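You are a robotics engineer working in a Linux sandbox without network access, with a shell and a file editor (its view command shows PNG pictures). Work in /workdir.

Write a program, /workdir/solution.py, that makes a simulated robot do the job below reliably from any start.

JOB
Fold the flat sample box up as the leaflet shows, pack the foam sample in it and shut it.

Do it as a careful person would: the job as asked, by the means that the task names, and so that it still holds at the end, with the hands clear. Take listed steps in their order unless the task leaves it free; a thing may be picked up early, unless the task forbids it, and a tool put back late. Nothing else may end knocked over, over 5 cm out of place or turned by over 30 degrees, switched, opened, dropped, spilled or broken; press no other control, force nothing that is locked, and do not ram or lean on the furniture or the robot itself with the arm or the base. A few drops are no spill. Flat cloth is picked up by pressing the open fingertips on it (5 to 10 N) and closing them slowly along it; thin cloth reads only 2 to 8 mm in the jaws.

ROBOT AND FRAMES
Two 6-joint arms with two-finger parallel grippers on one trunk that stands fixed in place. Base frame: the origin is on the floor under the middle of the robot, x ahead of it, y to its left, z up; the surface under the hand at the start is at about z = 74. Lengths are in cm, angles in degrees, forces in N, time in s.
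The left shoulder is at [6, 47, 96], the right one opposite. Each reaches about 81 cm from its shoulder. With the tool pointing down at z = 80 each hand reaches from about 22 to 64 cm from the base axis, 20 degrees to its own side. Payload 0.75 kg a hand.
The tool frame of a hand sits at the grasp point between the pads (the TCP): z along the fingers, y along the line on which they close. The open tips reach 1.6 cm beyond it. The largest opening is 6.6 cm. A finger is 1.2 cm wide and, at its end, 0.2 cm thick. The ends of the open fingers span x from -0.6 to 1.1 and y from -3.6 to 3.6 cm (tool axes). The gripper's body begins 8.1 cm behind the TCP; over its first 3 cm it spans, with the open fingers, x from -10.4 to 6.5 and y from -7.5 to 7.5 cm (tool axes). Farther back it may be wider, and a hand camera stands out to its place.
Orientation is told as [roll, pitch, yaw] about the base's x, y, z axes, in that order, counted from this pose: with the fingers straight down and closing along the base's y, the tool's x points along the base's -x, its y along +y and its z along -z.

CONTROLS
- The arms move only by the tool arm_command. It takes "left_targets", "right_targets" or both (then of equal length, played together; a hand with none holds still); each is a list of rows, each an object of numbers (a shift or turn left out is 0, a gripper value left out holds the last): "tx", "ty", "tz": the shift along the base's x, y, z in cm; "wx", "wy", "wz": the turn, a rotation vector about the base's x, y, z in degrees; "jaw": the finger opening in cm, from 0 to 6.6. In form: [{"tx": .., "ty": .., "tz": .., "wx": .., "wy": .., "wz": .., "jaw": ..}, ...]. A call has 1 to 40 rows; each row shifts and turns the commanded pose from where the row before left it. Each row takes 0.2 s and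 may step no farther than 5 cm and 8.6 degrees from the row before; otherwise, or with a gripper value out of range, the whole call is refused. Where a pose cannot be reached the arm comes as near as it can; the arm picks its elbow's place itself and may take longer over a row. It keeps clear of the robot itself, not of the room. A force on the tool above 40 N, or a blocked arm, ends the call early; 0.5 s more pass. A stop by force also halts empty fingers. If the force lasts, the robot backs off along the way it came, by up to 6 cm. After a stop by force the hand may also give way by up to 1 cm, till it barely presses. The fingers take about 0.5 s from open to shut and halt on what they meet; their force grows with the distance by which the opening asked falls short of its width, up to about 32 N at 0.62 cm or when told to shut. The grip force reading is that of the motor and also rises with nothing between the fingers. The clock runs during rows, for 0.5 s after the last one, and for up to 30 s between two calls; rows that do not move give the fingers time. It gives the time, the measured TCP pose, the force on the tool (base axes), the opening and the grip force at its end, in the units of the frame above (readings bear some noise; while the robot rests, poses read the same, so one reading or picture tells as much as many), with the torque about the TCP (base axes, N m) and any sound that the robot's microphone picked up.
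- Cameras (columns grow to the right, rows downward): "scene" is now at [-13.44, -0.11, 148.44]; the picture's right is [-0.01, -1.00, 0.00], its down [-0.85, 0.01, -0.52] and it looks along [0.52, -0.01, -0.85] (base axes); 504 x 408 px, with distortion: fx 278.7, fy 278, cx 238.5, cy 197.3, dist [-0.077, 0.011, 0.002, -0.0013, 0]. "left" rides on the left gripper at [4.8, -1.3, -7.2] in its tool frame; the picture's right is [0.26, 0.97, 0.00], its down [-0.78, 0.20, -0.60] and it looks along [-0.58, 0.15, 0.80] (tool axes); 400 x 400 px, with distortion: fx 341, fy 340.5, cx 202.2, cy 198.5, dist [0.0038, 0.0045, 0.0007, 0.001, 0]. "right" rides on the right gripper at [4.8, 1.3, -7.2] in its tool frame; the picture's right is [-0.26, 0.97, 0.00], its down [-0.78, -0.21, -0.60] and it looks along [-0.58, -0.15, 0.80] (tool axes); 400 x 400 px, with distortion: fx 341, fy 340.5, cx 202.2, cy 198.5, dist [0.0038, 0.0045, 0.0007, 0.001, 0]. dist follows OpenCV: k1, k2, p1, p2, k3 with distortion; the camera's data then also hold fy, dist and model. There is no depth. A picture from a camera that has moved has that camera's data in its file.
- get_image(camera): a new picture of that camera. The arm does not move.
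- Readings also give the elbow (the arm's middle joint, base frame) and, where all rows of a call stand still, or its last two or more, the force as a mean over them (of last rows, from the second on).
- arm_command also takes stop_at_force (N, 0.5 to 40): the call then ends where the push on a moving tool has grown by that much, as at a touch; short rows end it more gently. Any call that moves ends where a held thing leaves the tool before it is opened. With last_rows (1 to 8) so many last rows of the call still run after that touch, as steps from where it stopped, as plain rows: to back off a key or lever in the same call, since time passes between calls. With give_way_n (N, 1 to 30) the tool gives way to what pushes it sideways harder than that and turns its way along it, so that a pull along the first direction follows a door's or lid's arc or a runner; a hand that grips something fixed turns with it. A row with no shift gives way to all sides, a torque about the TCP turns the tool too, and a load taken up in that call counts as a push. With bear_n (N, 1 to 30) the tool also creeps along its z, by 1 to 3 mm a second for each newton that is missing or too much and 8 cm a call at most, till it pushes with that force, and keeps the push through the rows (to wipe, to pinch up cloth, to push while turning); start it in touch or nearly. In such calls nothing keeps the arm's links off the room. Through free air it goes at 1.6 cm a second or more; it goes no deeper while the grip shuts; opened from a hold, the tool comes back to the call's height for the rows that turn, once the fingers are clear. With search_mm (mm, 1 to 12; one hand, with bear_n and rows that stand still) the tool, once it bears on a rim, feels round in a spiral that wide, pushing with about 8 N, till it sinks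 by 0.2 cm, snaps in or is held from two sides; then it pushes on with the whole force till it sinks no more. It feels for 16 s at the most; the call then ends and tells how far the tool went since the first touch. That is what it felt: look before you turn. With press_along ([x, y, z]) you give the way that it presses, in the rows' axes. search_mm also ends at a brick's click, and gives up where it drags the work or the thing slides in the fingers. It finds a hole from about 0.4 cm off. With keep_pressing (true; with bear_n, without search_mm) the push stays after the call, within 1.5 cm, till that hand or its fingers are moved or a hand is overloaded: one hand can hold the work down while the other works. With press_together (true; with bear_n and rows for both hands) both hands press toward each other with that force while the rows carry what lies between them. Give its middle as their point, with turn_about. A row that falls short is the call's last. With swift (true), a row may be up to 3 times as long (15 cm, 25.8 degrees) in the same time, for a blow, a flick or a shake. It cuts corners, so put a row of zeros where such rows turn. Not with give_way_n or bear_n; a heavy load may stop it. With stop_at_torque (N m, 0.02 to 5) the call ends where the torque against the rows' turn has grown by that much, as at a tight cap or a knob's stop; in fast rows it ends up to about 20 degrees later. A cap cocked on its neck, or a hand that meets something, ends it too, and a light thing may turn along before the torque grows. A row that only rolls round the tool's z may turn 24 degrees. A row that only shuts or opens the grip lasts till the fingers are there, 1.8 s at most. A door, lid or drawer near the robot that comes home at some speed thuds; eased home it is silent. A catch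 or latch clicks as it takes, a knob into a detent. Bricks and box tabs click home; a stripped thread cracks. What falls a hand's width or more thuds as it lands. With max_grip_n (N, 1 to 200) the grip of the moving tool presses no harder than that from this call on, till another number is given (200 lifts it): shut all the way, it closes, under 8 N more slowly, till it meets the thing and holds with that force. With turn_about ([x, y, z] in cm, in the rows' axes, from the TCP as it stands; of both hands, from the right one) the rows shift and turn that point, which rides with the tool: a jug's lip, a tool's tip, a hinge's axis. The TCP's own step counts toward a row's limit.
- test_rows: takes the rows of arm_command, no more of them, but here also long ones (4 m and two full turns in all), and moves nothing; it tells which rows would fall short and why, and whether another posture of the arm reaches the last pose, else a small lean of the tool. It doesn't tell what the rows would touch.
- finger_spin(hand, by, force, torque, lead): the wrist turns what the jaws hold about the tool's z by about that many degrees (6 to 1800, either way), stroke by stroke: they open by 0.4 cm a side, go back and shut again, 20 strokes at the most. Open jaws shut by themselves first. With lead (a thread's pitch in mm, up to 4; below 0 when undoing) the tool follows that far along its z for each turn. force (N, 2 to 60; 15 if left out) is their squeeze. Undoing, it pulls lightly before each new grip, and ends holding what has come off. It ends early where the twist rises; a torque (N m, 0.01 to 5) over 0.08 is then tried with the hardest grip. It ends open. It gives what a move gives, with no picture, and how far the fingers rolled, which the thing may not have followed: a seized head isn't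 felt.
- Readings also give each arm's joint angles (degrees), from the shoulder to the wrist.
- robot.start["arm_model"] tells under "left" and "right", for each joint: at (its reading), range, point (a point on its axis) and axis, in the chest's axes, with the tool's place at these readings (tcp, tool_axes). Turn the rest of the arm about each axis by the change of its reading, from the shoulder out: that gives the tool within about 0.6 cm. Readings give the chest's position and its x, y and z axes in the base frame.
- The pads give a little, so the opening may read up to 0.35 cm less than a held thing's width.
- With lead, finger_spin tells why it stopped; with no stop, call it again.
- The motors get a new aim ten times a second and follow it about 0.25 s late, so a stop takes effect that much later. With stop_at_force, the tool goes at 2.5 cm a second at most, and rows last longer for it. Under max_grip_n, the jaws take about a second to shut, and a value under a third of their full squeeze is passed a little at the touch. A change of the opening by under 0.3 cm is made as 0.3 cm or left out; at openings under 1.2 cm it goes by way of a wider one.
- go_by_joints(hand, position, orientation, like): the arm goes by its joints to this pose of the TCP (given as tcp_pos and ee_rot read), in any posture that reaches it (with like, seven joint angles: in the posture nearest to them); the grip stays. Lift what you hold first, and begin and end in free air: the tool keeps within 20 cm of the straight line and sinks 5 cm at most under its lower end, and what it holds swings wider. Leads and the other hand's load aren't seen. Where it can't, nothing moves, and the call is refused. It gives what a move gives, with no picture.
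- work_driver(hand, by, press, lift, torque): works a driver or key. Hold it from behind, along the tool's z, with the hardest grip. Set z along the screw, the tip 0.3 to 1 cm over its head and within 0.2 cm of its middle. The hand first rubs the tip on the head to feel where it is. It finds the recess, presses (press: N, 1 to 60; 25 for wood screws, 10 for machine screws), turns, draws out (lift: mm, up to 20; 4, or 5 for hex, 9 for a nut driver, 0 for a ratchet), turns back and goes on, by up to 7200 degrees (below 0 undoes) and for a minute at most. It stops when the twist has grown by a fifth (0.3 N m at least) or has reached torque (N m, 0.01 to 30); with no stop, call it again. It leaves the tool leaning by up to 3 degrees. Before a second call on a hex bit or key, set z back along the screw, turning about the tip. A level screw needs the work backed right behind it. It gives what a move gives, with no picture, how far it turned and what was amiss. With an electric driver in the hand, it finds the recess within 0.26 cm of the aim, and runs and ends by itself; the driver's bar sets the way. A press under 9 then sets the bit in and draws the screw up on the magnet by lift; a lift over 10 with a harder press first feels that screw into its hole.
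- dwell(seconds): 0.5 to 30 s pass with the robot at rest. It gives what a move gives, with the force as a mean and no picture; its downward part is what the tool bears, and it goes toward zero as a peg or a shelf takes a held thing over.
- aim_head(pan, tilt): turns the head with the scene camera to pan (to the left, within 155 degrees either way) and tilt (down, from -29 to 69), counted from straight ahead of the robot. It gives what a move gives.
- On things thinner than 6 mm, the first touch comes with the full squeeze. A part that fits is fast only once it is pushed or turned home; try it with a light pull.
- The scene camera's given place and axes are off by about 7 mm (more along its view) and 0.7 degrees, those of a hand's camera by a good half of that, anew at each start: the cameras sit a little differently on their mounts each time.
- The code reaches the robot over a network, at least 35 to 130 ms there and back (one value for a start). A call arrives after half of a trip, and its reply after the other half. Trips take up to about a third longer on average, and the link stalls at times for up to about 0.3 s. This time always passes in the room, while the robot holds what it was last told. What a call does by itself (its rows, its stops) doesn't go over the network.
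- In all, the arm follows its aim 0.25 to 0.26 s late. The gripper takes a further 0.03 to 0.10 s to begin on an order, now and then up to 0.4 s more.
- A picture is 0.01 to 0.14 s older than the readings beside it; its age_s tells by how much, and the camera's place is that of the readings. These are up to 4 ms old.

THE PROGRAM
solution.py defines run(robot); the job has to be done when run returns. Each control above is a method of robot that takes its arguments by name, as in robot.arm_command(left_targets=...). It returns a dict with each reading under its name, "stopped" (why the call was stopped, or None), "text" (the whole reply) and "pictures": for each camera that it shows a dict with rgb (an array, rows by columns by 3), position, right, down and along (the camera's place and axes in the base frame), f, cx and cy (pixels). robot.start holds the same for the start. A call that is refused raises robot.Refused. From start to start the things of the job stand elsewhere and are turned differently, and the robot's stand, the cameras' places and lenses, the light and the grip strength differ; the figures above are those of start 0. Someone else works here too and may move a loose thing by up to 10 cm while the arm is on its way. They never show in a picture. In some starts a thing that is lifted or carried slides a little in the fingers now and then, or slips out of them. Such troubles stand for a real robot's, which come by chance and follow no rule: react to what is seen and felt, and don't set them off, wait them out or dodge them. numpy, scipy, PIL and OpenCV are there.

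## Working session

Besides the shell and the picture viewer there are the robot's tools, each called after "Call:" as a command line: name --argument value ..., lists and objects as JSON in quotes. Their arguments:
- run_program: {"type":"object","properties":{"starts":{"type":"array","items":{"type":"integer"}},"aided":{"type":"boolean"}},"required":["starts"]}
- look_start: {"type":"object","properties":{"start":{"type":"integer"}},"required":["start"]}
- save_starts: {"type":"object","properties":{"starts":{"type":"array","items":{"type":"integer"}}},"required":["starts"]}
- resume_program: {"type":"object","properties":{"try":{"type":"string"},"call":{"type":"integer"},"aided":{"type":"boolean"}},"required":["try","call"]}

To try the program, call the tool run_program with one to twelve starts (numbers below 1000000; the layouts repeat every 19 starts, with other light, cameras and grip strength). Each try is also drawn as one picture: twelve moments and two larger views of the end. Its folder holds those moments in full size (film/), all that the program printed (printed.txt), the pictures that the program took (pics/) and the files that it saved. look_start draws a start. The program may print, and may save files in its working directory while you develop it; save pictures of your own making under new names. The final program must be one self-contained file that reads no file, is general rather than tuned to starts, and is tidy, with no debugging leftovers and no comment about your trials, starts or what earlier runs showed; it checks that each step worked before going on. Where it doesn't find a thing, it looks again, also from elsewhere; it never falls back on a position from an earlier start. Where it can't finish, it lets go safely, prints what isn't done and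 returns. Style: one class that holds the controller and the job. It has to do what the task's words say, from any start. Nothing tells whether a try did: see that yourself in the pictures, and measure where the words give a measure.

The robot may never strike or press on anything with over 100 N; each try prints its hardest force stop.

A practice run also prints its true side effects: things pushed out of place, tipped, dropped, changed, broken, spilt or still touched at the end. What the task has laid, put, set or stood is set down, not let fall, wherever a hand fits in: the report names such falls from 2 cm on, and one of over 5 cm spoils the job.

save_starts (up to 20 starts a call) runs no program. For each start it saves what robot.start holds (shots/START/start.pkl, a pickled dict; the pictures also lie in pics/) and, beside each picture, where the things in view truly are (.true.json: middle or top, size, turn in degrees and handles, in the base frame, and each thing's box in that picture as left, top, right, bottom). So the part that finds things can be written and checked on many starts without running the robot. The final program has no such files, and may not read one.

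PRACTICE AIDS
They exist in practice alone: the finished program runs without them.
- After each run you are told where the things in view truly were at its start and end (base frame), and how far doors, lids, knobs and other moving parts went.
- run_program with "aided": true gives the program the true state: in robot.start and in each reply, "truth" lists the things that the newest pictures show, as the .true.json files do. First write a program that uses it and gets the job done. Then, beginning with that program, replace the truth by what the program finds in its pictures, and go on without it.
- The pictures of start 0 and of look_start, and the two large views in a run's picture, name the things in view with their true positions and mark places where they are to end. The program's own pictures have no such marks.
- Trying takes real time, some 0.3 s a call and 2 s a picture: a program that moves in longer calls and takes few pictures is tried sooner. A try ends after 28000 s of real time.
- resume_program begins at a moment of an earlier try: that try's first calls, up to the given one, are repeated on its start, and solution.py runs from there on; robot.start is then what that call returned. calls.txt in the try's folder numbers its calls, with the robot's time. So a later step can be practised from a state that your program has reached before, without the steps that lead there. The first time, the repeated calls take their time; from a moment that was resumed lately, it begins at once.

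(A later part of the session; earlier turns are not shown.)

```bash
cd /workdir && ls && wc -l src/*.py dev/*.py && cat mk.sh o.sh t.sh dev/pl.sh && cat dev/harness.py
```

```text
__pycache__
dev
mk.sh
o.sh
pics
runs
shots
solution.py
src
start0
t.sh
v.sh
   190 src/a_head.py
   254 src/b_arm.py
   458 src/c_eye.py
   447 src/d_hand.py
   384 src/e_job.py
     4 src/z_run.py
    12 dev/an.py
    71 dev/ba.py
    64 dev/base.py
    33 dev/cal.py
     8 dev/ed.py
    32 dev/fing.py
    53 dev/flat.py
    98 dev/harness.py
    26 dev/kin.py
    15 dev/lay.py
    12 dev/mont.py
    23 dev/off.py
    51 dev/pics.py
    50 dev/plan.py
    23 dev/track.py
    24 dev/util.py
    15 dev/vw.py
    44 dev/y1.py
    37 dev/y2.py
    17 dev/y3.py
  2445 total
#!/bin/bash
# mk.sh [checkpoint paths under runs, without .pkl, comma separated] [experiment]
cd /workdir; R=""
if [ -n "$1" ] && [ "$1" != "-" ]; then for c in ${1//,/ }; do R="$R'$(ls /workdir/runs/$c.pkl)',"; done; fi
(cat src/[a-y]_*.py; echo "RESUME=[$R]"; cat dev/harness.py; if [ -n "$2" ]; then cat dev/$2.py; fi) > solution.py
python3 -m py_compile solution.py
#!/bin/bash
# o.sh [run glob] [grep -v pattern]
n=${1:-$(ls /workdir/runs | tail -1 | cut -c1-3)}
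for r in /workdir/runs/$n*; do echo "--- $r"; cat $r/out.txt | sed 's/  */ /g; s/\[ /[/g; s/ \]/]/g; s/\. / /g; s/\.\]/]/g; s/STOPPED the force on the//' | cut -c1-170 | grep -vE "${2:-^$}"; done; date +%H:%M
#!/bin/bash
# t.sh run from to [sed delete pattern]
awk -F'[# ]' -v a=$2 -v b=$3 '$2>=a && $2<=b' /workdir/runs/$1*/trace.txt | sed 's/  */ /g; s/\[ /[/g; s/ \]/]/g; s/\. / /g; s/\.\]/]/g; s/<[a-z_<>]*:[0-9]*//; s/-0\([] ]\)/0\1/g' | sed -E "s/ (${4:-zzz})=-?[0-9]+//g"
#!/bin/bash
cd /workdir; a=(); b=(); i=0; for n in ${@:-$(seq 0 18)}; do if ((i++%2)); then a+=($n); else b+=($n); fi; done
python3 dev/plan.py ${a[@]} > /tmp/o1.txt 2>&1 &  python3 dev/plan.py ${b[@]} > /tmp/o2.txt 2>&1; wait
cat /tmp/o2.txt /tmp/o1.txt | sed 's/  */ /g; s/\[ /[/g; s/ \]/]/g; s/\. / /g; s/\.\]/]/g' | cut -c1-200 > /tmp/o.txt
awk '/^[0-9]/{printf "%s\n%s:",(NR>1?" drags " d " foams " f:""),$1; d=0;f=0; next} /drag to/{d++} /^ foam/{f++} /STUCK|!!|rows|Error/{printf "%s",$0} END{print " drags " d " foams " f}' /tmp/o.txt

import pickle, time, traceback
np.set_printoptions(precision=1,suppress=True,linewidth=200)
STEPS=['get_ready','raise_sides','fold_ears','fold_front','prepare_lid','pack_foam','shut_lid']
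STOP=None; TRIES=2
class Halt(Exception): pass
def short(k): return ''.join(w[0] for w in k.split()) if ' ' in k else k
class Tap:
    def __init__(s,r,own): s.r=r; s.own=own; s.start=r.start; s.Refused=r.Refused
    def __getattr__(s,n):
        def f(**k):
            o=getattr(s.r,n)(**k); s.own.got(o,n); return o
        return f
class Dev(BoxPacker):
    def __init__(s,robot):
        s.n=0; s.T={}; s.log=[]; s.out=open('out.txt','w'); s.clock=0; s.txt=open('texts.txt','w'); s.fresh=set(); s.stage=0; s.tries={}; s.trace=[]
        s.got(robot.start,'start'); s.n=0
        super().__init__(Tap(robot,s))
        if robot.start.get('clock',0)>1:
            c=min((pickle.load(open(f,'rb')) for f in RESUME),key=lambda c:abs(c['clock']-robot.start['clock'])+np.abs(c['reading']['left_tcp_pos']-np.array(robot.start['left_tcp_pos'])).sum())
            s.__dict__.update(c); s.tries={}
    def got(s,o,n):
        print(s.n+1,n,o.get('text','').split('truth')[0][:1500],file=s.txt,flush=True)
        s.n+=1; s.clock=o.get('clock',s.clock)
        for t in o.get('truth',[]): s.T[t['name'].replace('flat sample box ','')]=t
        s.fresh={t['name'].replace('flat sample box ','') for t in o.get('truth',[])}
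        if o.get('stopped'): s.p(f' #{s.n} STOPPED',o['stopped'][:150])
        for l in re.findall('heard: (.*)',o.get('text','')): s.p(f' #{s.n} heard',l)
    def p(s,*a): print(*a,file=s.out,flush=True)
    def note(s,reading,moved=None,went=0):
        super().note(reading,moved,went)
        if moved and s.box is not None:
            import inspect
            s.trace.append(s.line_for('<'.join([f.function+':'+str(f.lineno) for f in inspect.stack(0)[1:9] if f.function not in('play','move','go','f','run','main')][:2]),moved))
    def snap(s,c):
        v=super().snap(c)
        s.log.append(dict(view={k:x for k,x in v.items() if k not in('cues','grey','blue')},n=s.n,eye=s.camera(v),truth=(s.true_box(),s.true_fold(),s.true_foam()) if s.T else None,box=s.box,fold=dict(s.fold),foam=s.foam,fresh=s.fresh,mount=s.mount[c].copy(),q=dict(s.q),offset=dict(s.offset)))
        return v
    def mark(s,name):
        d={k:v for k,v in s.__dict__.items() if k not in('robot','out','log','txt','trace')}
        d['sightings']=[({k:x for k,x in v.items() if k not in('cues','grey','blue','rgb')},*r) for v,*r in s.sightings]
        pickle.dump(d,open(f'ck_{name}.pkl','wb')); s.p(f'== {name} call {s.n} t={s.clock:.0f} cpu={time.process_time():.0f}')
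    TN={'front':'front wall','top':'wall top','inner':'inner wall','back':'back wall','lid':'lid','flap':'lid flap'}
    for e,f in (('far','right'),('near','left')):
        TN.update({f'{e} side':f'{f} side',f'{e} front ear':f'{f} front ear',f'{e} back ear':f'{f} back ear',f'{e} wing':f'{f} lid wing'})
    def true_fold(s): return {n:float(s.T[s.TN[n]]['now']) if n in s.TN and s.TN[n] in s.T else 0.0 for n in NAMES}
    def true_foam(s):
        f=s.T.get('foam sample'); return f and level((*f['centre'][:2],f['yaw']))
    def true_box(s):
        ref={'front wall':(0,-9.05),'back wall':(0,8.85),'left side':(-9.62,-.115),'right side':(9.62,-.115)}
        k=[n for n in ref if n in s.T and n in s.fresh]
        if len(k)<2: return None
        A=np.array([ref[n] for n in k])@[1,1j]; P=np.array([s.T[n]['pivot'][:2] for n in k])@[1,1j]
        z=((P-P.mean())*np.conj(A-A.mean())).sum(); z/=abs(z); c=P.mean()-z*A.mean()
        return pose((c.real,c.imag,TABLE),(0,0,np.degrees(np.angle(z))))
    def line_for(s,tag,*hands):
        b=s.true_box(); t=s.T.get('flat sample box',{})
        return ' '.join(map(str,[f'#{s.n} {tag}',*[f"{h[0]}:{carry(inverse(s.box)@s.tool(h),TIP)} miss{s.miss(h)} j{s.reading[h+'_opening']}" for h in hands],
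            '' if b is None else place_of(b),*(['tilt',t.get('tilt')] if t.get('tilt') else []),
            ' '.join(f"{short(k)}={v:.0f}" for k,v in s.true_fold().items() if abs(v)>.7)]))
    def brief(s,tag,*hands): s.p(s.line_for(tag,*hands))
    def track(s,views,free):
        r=super().track(views,free); l=s.log[-len(views)]; tr=l['truth']; l['fit']=(s.box,dict(s.fold)); l['free']=free
        s.p(f' #{s.n} look {r[0]}/{r[1]}',place_of(s.box),*([f'err{place_of(s.box)-place_of(tr[0])}'] if tr and tr[0] is not None else []),
            *[f'{short(k)}={s.fold[k]:.0f}'+(f'({tr[1][k]:.0f})' if tr else '') for k in NAMES if k in free or tr and abs(tr[1][k]-s.fold[k])>8])
        return r
    def take_stock(s,*a,**k):
        super().take_stock(*a,**k); t=s.true_foam()
        if s.foam is None or t is not None and np.linalg.norm((s.foam-t)[:2,3])>1: s.p('  foam',None if s.foam is None else place_of(s.foam),'true',None if t is None else place_of(t))
    def calibrate(s):
        f=super().calibrate(); s.cal=f.cost; return f
    def let_go(s):
        s.p('  LET GO',*traceback.format_exc().strip().split('\n')[-1:]); super().let_go()
    def arrange(s,*a,**k):
        t=time.process_time(); r=super().arrange(*a,**k); s.p(' arranged',r,f'{time.process_time()-t:.0f}s'); return r
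    def drag(s,place,*a,**k): s.p(' drag to',place); return super().drag(place,*a,**k)
    def carry_foam(s,targets,*a,**k):
        s.p(' carry foam',place_of(s.foam)); super().carry_foam(targets,*a,**k); s.p('  to',s.foam is not None and place_of(s.foam))
def wrap(i,name):
    def f(s):
        if i<s.stage: return
        if name==STOP: s.mark(name); raise Halt
        s.stage=i; k=s.tries[name]=s.tries.get(name,0)+1
        if k>TRIES: s.mark(name+str(k)); raise Halt
        s.mark(name+('' if k==1 else str(k))); getattr(BoxPacker,name)(s)
        if i==0: s.p(' sightings',[sum(x[0]['name']==h for x in s.sightings) for h in HANDS],f'cost {s.cal:.0f}',*s.offset.values(),'table',place_of(s.table),'leaflet',s.leaflet is not None and place_of(s.leaflet))
        s.stage=i+1
    setattr(Dev,name,f)
for i,name in enumerate(STEPS): wrap(i,name)
def main(d): d.run()
def run(robot):
    d=Dev(robot)
    try: main(d)
    except Halt: pass
    except Exception: d.p(traceback.format_exc()); print('EXC')
    finally:
        pickle.dump(d.log,open('log.pkl','wb')); open('trace.txt','w').write('\n'.join(d.trace)); d.p('end',d.n,d.clock,f'cpu={time.process_time():.0f}')
        if d.T: d.brief('final')
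```

```bash
cd /workdir && cat src/a_head.py src/b_arm.py
```

```text
"""Folds the flat sample box as its leaflet shows, packs the foam sample in it and shuts it.

Lengths are in cm and angles in degrees. Poses are 4 x 4 matrices. The box's frame lies on the
table under the middle of its floor, with y toward the lid and x toward the far side wall.
"""
import itertools
import re

import cv2
import numpy as np
from scipy.ndimage import distance_transform_edt, map_coordinates
from scipy.optimize import least_squares
from scipy.spatial.transform import Rotation

HANDS = ('left', 'right')
SIGN = {'left': 1, 'right': -1}
OTHER = {'left': 'right', 'right': 'left'}
TABLE = 74.0
OPEN = 6.6
CARD = 0.16

# The arms: play in each joint, and sag for each cm by which the hand's weight levers on it.
PLAY = np.array([0.16, 1.2, 0.4, 0.22, 0.22, 0.19])
SAG = np.array([0.0, 0.028, 0.013, 0.06, 0.017, 0.0])
# The middle of a fingertip's edge, and balls (x, y, z, radius) round the gripper's body, in tool axes.
TIP = np.array([0.3, 0.0, 1.6])
BODY = np.array([(0, -5.2, -9.6, 2.7), (0, -1.8, -9.6, 2.7), (0, 1.8, -9.6, 2.7), (0, 5.2, -9.6, 2.7),
                 (5.2, 0, -7.8, 2.2), (-7.8, 0, -11.5, 3.0), (-4, 0, -12.5, 2.5),
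                 (0, 0, -13.5, 3.5), (0, 0, -17, 3.5), (0, 0, -20, 3.6)])
# The front edge and the top of the robot's own platform.
PLATFORM = (17.0, 83.5)
# The table's depth and width, the leaflet's width and height, and the foam's length, width and
# height with the height of its base and the width of its ridge.
TABLE_TOP = (61, 122)
LEAFLET = (42, 27)
FOAM = (11.0, 5.6, 3.4, 2.0, 1.8)
# The colours of the card, the table and all grey things under white light.
COLOURS = np.array([(1.14, 1, 0.755), (0.77, 1, 0.81), (1, 1, 1)])
# The points of a plan view of the table.
PLAN = np.dstack(np.meshgrid(np.arange(0, 100, 0.5), np.arange(-70, 85, 0.5), [TABLE], indexing='ij'))

# The cut of the card. For each panel: its parent, a point on its crease, the direction in which
# it leads away from that crease, and its outline, all as the card lies flat.
PANELS = {
    'floor': (None, (0, 0), (0, 1), [(-9.62, -9.05), (9.62, -9.05), (9.62, 8.85), (-9.62, 8.85)]),
    'front': ('floor', (0, -9.05), (0, -1), [(-9.65, -14.3), (9.65, -14.3), (9.65, -9.05), (-9.65, -9.05)]),
    'top': ('front', (0, -14.3), (0, -1), [(-9.38, -14.8), (9.38, -14.8), (9.38, -14.3), (-9.38, -14.3)]),
    'inner': ('top', (0, -14.8), (0, -1), [(-9.07, -19.85), (9.07, -19.85), (9.38, -14.8), (-9.38, -14.8)]),
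    'back': ('floor', (0, 8.85), (0, 1), [(-9.6, 8.85), (9.6, 8.85), (9.6, 14.0), (-9.6, 14.0)]),
    'lid': ('back', (0, 14.0), (0, 1), [(-9.25, 14.0), (9.25, 14.0), (9.25, 31.15), (-9.25, 31.15)]),
    'flap': ('lid', (0, 31.15), (0, 1), [(-8.85, 31.15), (8.85, 31.15), (7.65, 35.58), (-7.65, 35.58)]),
}
for _end, _s in (('far', 1), ('near', -1)):
    for _name, _parent, _at, _way, _outline in (
            ('side', 'floor', (9.62, 0), (1, 0), [(9.62, -8.85), (14.78, -8.85), (14.78, 8.62), (9.62, 8.62)]),
            ('front ear', f'{_end} side', (12, -8.85), (0, -1),
             [(9.81, -14.9), (13.62, -14.9), (14.64, -12.88), (14.64, -8.85), (9.81, -8.85)]),
            ('back ear', f'{_end} side', (12, 8.62), (0, 1),
             [(9.81, 8.62), (14.64, 8.62), (14.64, 12.2), (13.64, 14.23), (9.81, 14.23)]),
            ('wing', 'lid', (9.25, 22), (1, 0), [(9.25, 14.42), (9.9, 14.5), (10.81, 14.95), (12.17, 16.41),
                                                 (13.74, 19.27), (13.74, 28.88), (9.25, 30.65)])):
        PANELS[f'{_end} {_name}'] = (_parent, (_s * _at[0], _at[1]), (_s * _way[0], _way[1]),
                                     [(_s * x, y) for x, y in _outline[::_s]])
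NAMES = list(PANELS)
SIDES, WINGS = ('far side', 'near side'), ('far wing', 'near wing')
EARS = ('near back ear', 'far back ear', 'near front ear', 'far front ear')
# The width of a side, and the angle from which a finger can sweep it up.
SIDE, AJAR = 5.16, 8
# Where along the front wall the right hand lifts it, and where it tucks the inner wall in.
LIFT, PINCH = -3.0, 4.5
# The place (x, y, yaw) at which both arms reach the box best, and how far apart two places count.
BENCH, YARDSTICK = np.array([36.0, 2.0, 3.0]), (1, 1, 0.4)
# Room (cm, or thirds of a joint's degrees) with which the box is left where it is, and beyond which more is no better.
ENOUGH, AMPLE = 2.0, 3.5


def unit(v):
    v = np.asarray(v, float)
    return v / np.linalg.norm(v, axis=-1, keepdims=True)


def pose(at=(0, 0, 0), turn=(0, 0, 0)):
    """The pose with this place and this rotation vector."""
    T = np.eye(4)
    T[:3, :3] = cv2.Rodrigues(np.radians(np.asarray(turn, float)))[0]
    T[:3, 3] = at
    return T


def level(place):
    """The pose on the table at (x, y, yaw)."""
    return pose((*place[:2], TABLE), (0, 0, place[2]))


def place_of(T):
    return np.r_[T[:2, 3], np.degrees(np.arctan2(T[1, 0], T[0, 0]))]


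def inverse(T):
    return np.linalg.inv(T)


def carry(T, points):
    return np.asarray(points, float) @ T[:3, :3].T + T[:3, 3]


def turn_of(R):
    return Rotation.from_matrix(R[..., :3, :3]).as_rotvec(degrees=True)


def spin(axis, angles):
    """Rotation matrices about the y (1) or z (2) axis."""
    c, s = np.cos(np.radians(angles)), np.sin(np.radians(angles))
    i, j = (axis + 1) % 3, (axis + 2) % 3
    R = np.zeros(np.shape(angles) + (3, 3))
    R[..., axis, axis] = 1
    R[..., i, i], R[..., j, j], R[..., i, j], R[..., j, i] = c, c, -s, s
    return R


def sin(a):
    return np.sin(np.radians(a))


def cos(a):
    return np.cos(np.radians(a))


def heading(a):
    """The direction at this angle in a crease's frame."""
    return np.array([cos(a), 0, sin(a)])


def within(frame, way):
    return [(frame @ T, jaw) for T, jaw in way]


def rectangle(length, width):
    return np.array([(-1, -1), (1, -1), (1, 1), (-1, 1)]) * (length, width) / 2


def climb(score, x, steps, levels):
    """The best score near x and where it is, found along each axis in turn with ever shorter steps."""
    x = np.array(x, float)
    best = score(x)
    for moves in np.diag(steps) / 2.0 ** np.arange(levels)[:, None, None]:
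        for _ in range(4):
            before = best
            for move in moves:
                for step in (move, -move):
                    start = best
                    while (value := score(x + step)) > best:
                        best, x = value, x + step
                    if best > start:
                        break
            if best == before:
                break
    return best, x


class Stuck(Exception):
    """A step could not be carried out."""


class BoxPacker:
    """The controller of the two arms, their eyes and the job."""

    def __init__(self, robot):
        self.robot = robot
        self.links, self.limits = {}, {}
        self.q, self.aim, self.slack, self.bias, self.goal = {}, {}, {}, {}, {}
        self.jaw = dict.fromkeys(HANDS, OPEN)
        # For the hands that bear on something: by how many degrees the shoulder is aimed too low.
        self.pressing = {}
        self.carrying = set()
        self.flip = dict.fromkeys(HANDS, 0)
        # Corrections: for each camera its turn and shift on its mount, for each arm its joints' offsets.
        self.mount = {name: np.zeros(6) for name in HANDS + ('scene',)}
        self.offset = {h: np.zeros(6) for h in HANDS}
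        self.sightings, self.backdrop, self.hues = [], {}, {}
        self.box = None
        self.fold = dict.fromkeys(NAMES, 0.0)
        self.table = self.leaflet = self.foam = None
        self.head, self.clicks, self.packed = None, 0, False
        self.reading = robot.start
        for h in HANDS:
            self.measure_arm(h, robot.start)
            self.restart_arm(h)
        self.cut_edges()

    # ------------------------------------------------------------------ kinematics

    def measure_arm(self, h, start):
        model, joints = start['arm_model'][h], [0, 1, 3, 4, 5, 6]
        points = np.array(model['point'])[joints]
        upper, fore, hand = np.diff([points[1], points[2], points[4], model['tcp']], axis=0)
        lean = np.degrees(np.arccos(unit(upper)[2])) - model['at'][1]
        self.links[h] = (points[1] + start['chest position'], *np.linalg.norm([upper, fore, hand], axis=1), lean)
        self.limits[h] = np.array(model['range'])[joints].T

    def chain(self, h, q):
        """The tool's poses, and the places of shoulder, elbow and wrist, at these joint angles."""
        shoulder, upper, fore, hand, lean = self.links[h]
        q, s = np.asarray(q, float), -SIGN[h]
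        pan = spin(2, s * q[..., 0])
        elbow = shoulder + upper * (pan @ spin(1, q[..., 1] + lean))[..., 2]
        forearm = pan @ spin(1, q[..., 1] + q[..., 2])
        wrist = elbow + fore * forearm[..., 2]
        T = np.zeros(q.shape[:-1] + (4, 4))
        T[..., :3, :3] = forearm @ spin(2, s * q[..., 3]) @ spin(1, q[..., 4]) @ spin(2, s * q[..., 5])
        T[..., :3, 3] = wrist + hand * T[..., :3, 2]
        T[..., 3, 3] = 1
        return T, shoulder, elbow, wrist

    def fk(self, h, q):
        return self.chain(h, q)[0]

    def ik(self, h, T):
        """Joint angles for these poses, elbow up and wrist bent down; an arm too short is stretched."""
        shoulder, upper, fore, hand, lean = self.links[h]
        T, s = np.asarray(T), -SIGN[h]
        w = T[..., :3, 3] - hand * T[..., :3, 2] - shoulder
        pan = np.degrees(np.arctan2(w[..., 1], w[..., 0]))
        bend = np.degrees(np.arccos(np.clip(((w * w).sum(-1) - upper ** 2 - fore ** 2) / (2 * upper * fore), -1, 1)))
        lift = np.degrees(np.arctan2(np.hypot(w[..., 0], w[..., 1]), w[..., 2])
                          - np.arctan2(fore * sin(bend), upper + fore * cos(bend)))
        W = np.swapaxes(spin(2, pan) @ spin(1, lift + bend), -1, -2) @ T[..., :3, :3]
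        wrist = np.degrees([s * np.arctan2(W[..., 1, 2], W[..., 0, 2]), np.arccos(np.clip(W[..., 2, 2], -1, 1)),
                            s * np.arctan2(W[..., 2, 1], -W[..., 2, 0])])
        return np.stack([s * pan, lift - lean, bend + lean, *wrist], -1)

    def leeway(self, h, q):
        """How many degrees a run of joint angles keeps from the limits, a stretched arm and a straight wrist."""
        q = np.atleast_2d(q)
        low, high = self.limits[h] + self.offset[h]
        room = min((q - low).min(), (high - q).min(), q[:, 2].min() - 28, q[:, 4].min() - 12)
        return -90 if len(q) > 1 and np.abs(np.diff(q, axis=0)).max() > 120 else room

    def tool(self, h):
        """Where the tool truly is."""
        return self.fk(h, self.q[h] + self.offset[h])

    def sag(self, h, q):
        T, shoulder, elbow, wrist = self.chain(h, q)
        across = spin(2, -SIGN[h] * q[0])[:, 1]
        forearm = unit(wrist - elbow)
        axes = [across, across, across, -SIGN[h] * forearm, unit(np.cross(forearm, T[:3, 2])), across]
        weight = carry(T, (0, 0, -11))
        levers = np.cross(axes, weight - np.array([shoulder, shoulder, elbow, wrist, wrist, wrist]))
        return -SAG * levers[:, 2]

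    # ------------------------------------------------------------------ motion

    def read_joints(self, h):
        r = self.reading
        T = pose(r[f'{h}_tcp_pos'])
        T[:3, :3] = Rotation.from_euler('xyz', r[f'{h}_ee_rot'], degrees=True).as_matrix() * [-1, 1, -1]
        T[:3, :3] = np.array(r['chest axes']) @ T[:3, :3]
        T[:3, 3] = np.array(r['chest axes']) @ T[:3, 3]
        coarse = np.array(r[f'{h}_joint angles'])[[0, 1, 3, 4, 5, 6]]
        return coarse + np.clip(self.ik(h, T) - coarse, -0.05, 0.05)

    def restart_arm(self, h):
        """Takes up an arm's state from its readings alone."""
        self.q[h] = self.read_joints(h)
        self.aim[h] = self.q[h] - self.sag(h, self.q[h])
        self.slack[h], self.bias[h] = np.zeros(6), np.zeros(6)
        self.goal[h] = self.q[h] + self.offset[h]

    def rows_for(self, h, steps):
        """For each step the rows that bring the joints there in spite of their play and sag, and how far they go."""
        rows, at, went = [], self.q[h].copy(), np.zeros(6)
        for goal, jaw in steps:
            change = goal - self.offset[h] - at
            moves = np.abs(change) > 0.06
            went = np.where(moves, np.where(went * change > 0, went, 0) + change, went)
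            at = np.where(moves, at + change, at)
            self.slack[h] = np.where(moves, PLAY * np.sign(change), self.slack[h])
            if self.pressing.get(h):
                self.slack[h][1] = PLAY[1]
            aim = at + self.slack[h] - self.sag(h, at) - self.bias[h]
            aim[1] += self.pressing.get(h, 0)
            old, new = self.fk(h, [self.aim[h], aim])
            step = np.r_[new[:3, 3] - old[:3, 3], turn_of(new[:3, :3] @ old[:3, :3].T)]
            parts = int(max(np.linalg.norm(step[:3]) / 4.95, np.linalg.norm(step[3:]) / 8.5)) + 1
            row = dict(zip(('tx', 'ty', 'tz', 'wx', 'wy', 'wz'), map(float, step / parts)))
            if jaw != self.jaw[h]:
                row['jaw'] = float(jaw)
            rows.append([row] * parts)
            self.aim[h], self.goal[h], self.jaw[h] = aim, goal, jaw
        return rows, went

    def play(self, h, steps, **options):
        """Plays a list of (joint angles, jaw), and learns from where the joints end."""
        done = 0
        while done < len(steps):
            groups, went = self.rows_for(h, steps[done:done + 32])
            rows, owners = sum(groups, []), np.repeat(done + np.arange(len(groups)), [len(g) for g in groups])
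            done += len(groups)
            for i in range(0, len(rows), 40):
                try:
                    reply = self.robot.arm_command(**{f'{h}_targets': rows[i:i + 40]}, **options)
                except self.robot.Refused as refusal:
                    self.restart_arm(h)
                    raise Stuck(f'a move was refused: {refusal}') from None
                self.note(reply, h if i + 40 >= len(rows) else None, went)
                trouble = reply['stopped'] or ('short by' in reply['text'] and 'out of reach')
                if not trouble:
                    continue
                self.restart_arm(h)
                if 'force' in trouble:
                    self.restart_arm(OTHER[h])
                if 'left the tool' not in trouble or h in self.carrying:
                    raise Stuck(f'a move ended early: {trouble}')
                # Jaws that only brushed or squashed something: the move goes on.
                done = owners[i + int(re.search(r'stopped in row (\d+)', reply['text'])[1]) - 1]
                self.jaw[h] = None
                break

    def note(self, reading, moved=None, went=0):
        self.reading = reading
        self.clicks += ' '.join(re.findall('heard: (.*)', reading['text'])).count('click')
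        for h in HANDS:
            self.q[h] = self.read_joints(h)
            if h == moved or h not in self.pressing:
                behind = self.aim[h] + self.sag(h, self.q[h]) + self.bias[h] - self.q[h]
                sliding = (np.abs(went) > 0.4) & (h == moved)
                self.slack[h] = np.where(sliding, self.slack[h], np.clip(behind, -PLAY, PLAY))
                if h == moved and h not in self.pressing:
                    self.bias[h] = np.clip(self.bias[h] + self.slack[h] - behind, -1.2, 1.2)

    def dwell(self, seconds):
        self.note(self.robot.dwell(seconds=seconds))

    def line(self, h, way, step, start=None):
        """The steps along straight lines through the (pose, jaw) of this way."""
        T, jaw = start or (self.fk(h, self.goal[h]), self.jaw[h])
        poses, jaws = [], []
        for U, opening in way:
            shift, turn = U[:3, 3] - T[:3, 3], turn_of(U[:3, :3] @ T[:3, :3].T)
            count = int(max(np.linalg.norm(shift) / step, np.linalg.norm(turn) / 6)) + 1
            for f in np.arange(1, count + 1) / count:
                poses.append(pose(T[:3, 3] + f * shift, f * turn) @ pose(turn=turn_of(T)))
                jaws.append(opening if f == 1 else jaw + f * (opening - jaw))
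            T, jaw = U, opening
        return list(zip(self.ik(h, poses), jaws))

    def move(self, h, way, step=1.5, **options):
        """Moves a hand along a way: a list of (pose, jaw)."""
        self.play(h, self.line(h, way, step), **options)

    def miss(self, h):
        """By how much the fingertips fall short of where they were sent."""
        return carry(self.fk(h, self.goal[h]), TIP) - carry(self.tool(h), TIP)

    def settle(self, h, within=0.13):
        for _ in range(3):
            if np.linalg.norm(self.miss(h)) > within:
                self.play(h, [(self.goal[h], self.jaw[h])])

    # ------------------------------------------------------------------ keeping clear

    def balls(self, h, q, jaw):
        """Centres and radii of balls that cover the fingers (the first eight), the gripper and the arm."""
        T, shoulder, elbow, wrist = self.chain(h, np.atleast_2d(q))
        fingers = [(TIP[0], s * (jaw / 2 + 0.1 + 0.17 * d), TIP[2] - d, 0.4 + 0.26 * d)
                   for d in (0.5, 2, 4, 6.5) for s in (1, -1)]
        local = np.r_[fingers, BODY]
        hand = local[:, :3] @ np.swapaxes(T[:, :3, :3], 1, 2) + T[:, None, :3, 3]
        arm = [wrist + f * (elbow - wrist) for f in (0.17, 0.35, 0.55, 0.78, 1)] + [(elbow + shoulder) / 2]
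        return np.concatenate([hand, np.stack(arm, 1)], 1), np.r_[local[:, 3], [3.8] * len(arm)]

    def room(self, h, q, jaw=OPEN, other=None, transit=False):
        """The least gap to the furniture and the other arm; in transit also to the box and the foam."""
        centres, radii = self.balls(h, q, jaw)
        x, z = centres[..., 0], centres[..., 2]
        gaps = [np.hypot(np.maximum(x - PLATFORM[0], 0), np.maximum(z - PLATFORM[1], 0)) - radii,
                (z - TABLE - radii)[:, 0 if transit else 8:]]
        gaps.append(self.leaflet_gap(centres) - radii)
        if not transit:
            gaps.append(self.on_table(centres[:, :2][z[:, :2] < TABLE + 0.8]) + 1)
        if other is not False:
            theirs, sizes = self.balls(OTHER[h], self.goal[OTHER[h]] if other is None else other, OPEN)
            gaps.append(np.linalg.norm(centres[:, :, None] - theirs[:, None], axis=-1) - radii[:, None] - sizes)
        if transit and self.box is not None:
            things = self.standing_points()
            gaps.append(np.linalg.norm(centres[:, :18, None] - things, axis=-1) - radii[:18, None])
        return min(g.min(initial=99) for g in gaps)

    def leaflet_gap(self, points):
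        """How far these points are from the leaflet, which leans back on its stand."""
        if self.leaflet is None:
            return np.full(np.shape(points)[:-1], 99.0)
        u, v, w = np.moveaxis(carry(inverse(self.leaflet), points), -1, 0)
        beyond = np.array([w * sin(15) - u * cos(15), np.abs(v) - LEAFLET[0] / 2, w - LEAFLET[1]])
        return np.linalg.norm(np.maximum(beyond, 0), axis=0) + np.minimum(beyond.max(0), 0)

    def standing_points(self):
        points = self.edge_points(self.box, self.fold)[0][::2]
        points = points[points[:, 2] > TABLE + 1]
        if self.foam is not None:
            top = list(itertools.product(np.linspace(-5.5, 5.5, 6), (-2.8, 0, 2.8), [3.4]))
            points = np.r_[points, carry(self.foam, top)]
        return points

    def sweep(self, points):
        """Joint angles along straight lines in joint space, in steps that fit a row."""
        steps = []
            count = int(np.linalg.norm((b - a) * [2.2, 2.2, 1.5, 1, 1.1, 1]) / 7) + 1
            steps += list(a + (b - a) * (np.arange(1, count + 1) / count)[:, None])
        return np.array(steps)

    def home(self, h):
        """Joint angles with the hand drawn back to its own side, out of the scene camera's view of the box."""
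        return self.ik(h, pose((31, SIGN[h] * 40, 104), (0, 180, 0)))

    def route(self, h, q):
        """A way through free air to these joint angles, over the top or by way of home if need be."""
        def raised(p, by):
            T = self.fk(h, p)
            T[:3, 3] += by * unit([0, 0, 1] - T[:3, 2])
            return self.ik(h, T)

        start = self.goal[h]
        need = min(2.0, self.room(h, start, self.jaw[h], transit=True), self.room(h, q, self.jaw[h], transit=True))
        vias = [[]] + [[raised(start, by), raised(q, by)] for by in (4, 9, 16)]
        vias += [[raised(start, by), self.home(h), raised(q, by)] for by in (5, 12)]
        best = None
        for via in vias:
            steps = self.sweep([start, *via, q])
            gap = min(self.room(h, steps, self.jaw[h], transit=True),
                      self.leeway(h, via) + 8 if via else 99)
            if gap > need - 0.3:
                return steps
            if best is None or gap > best[0]:
                best = gap, steps
        if best[0] < min(0, need - 1):
            raise Stuck(f'the {h} hand finds no free way')
        return best[1]

    def travel(self, h, q, jaw=None):
        self.play(h, [(p, self.jaw[h] if jaw is None else jaw) for p in self.route(h, q)])
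```

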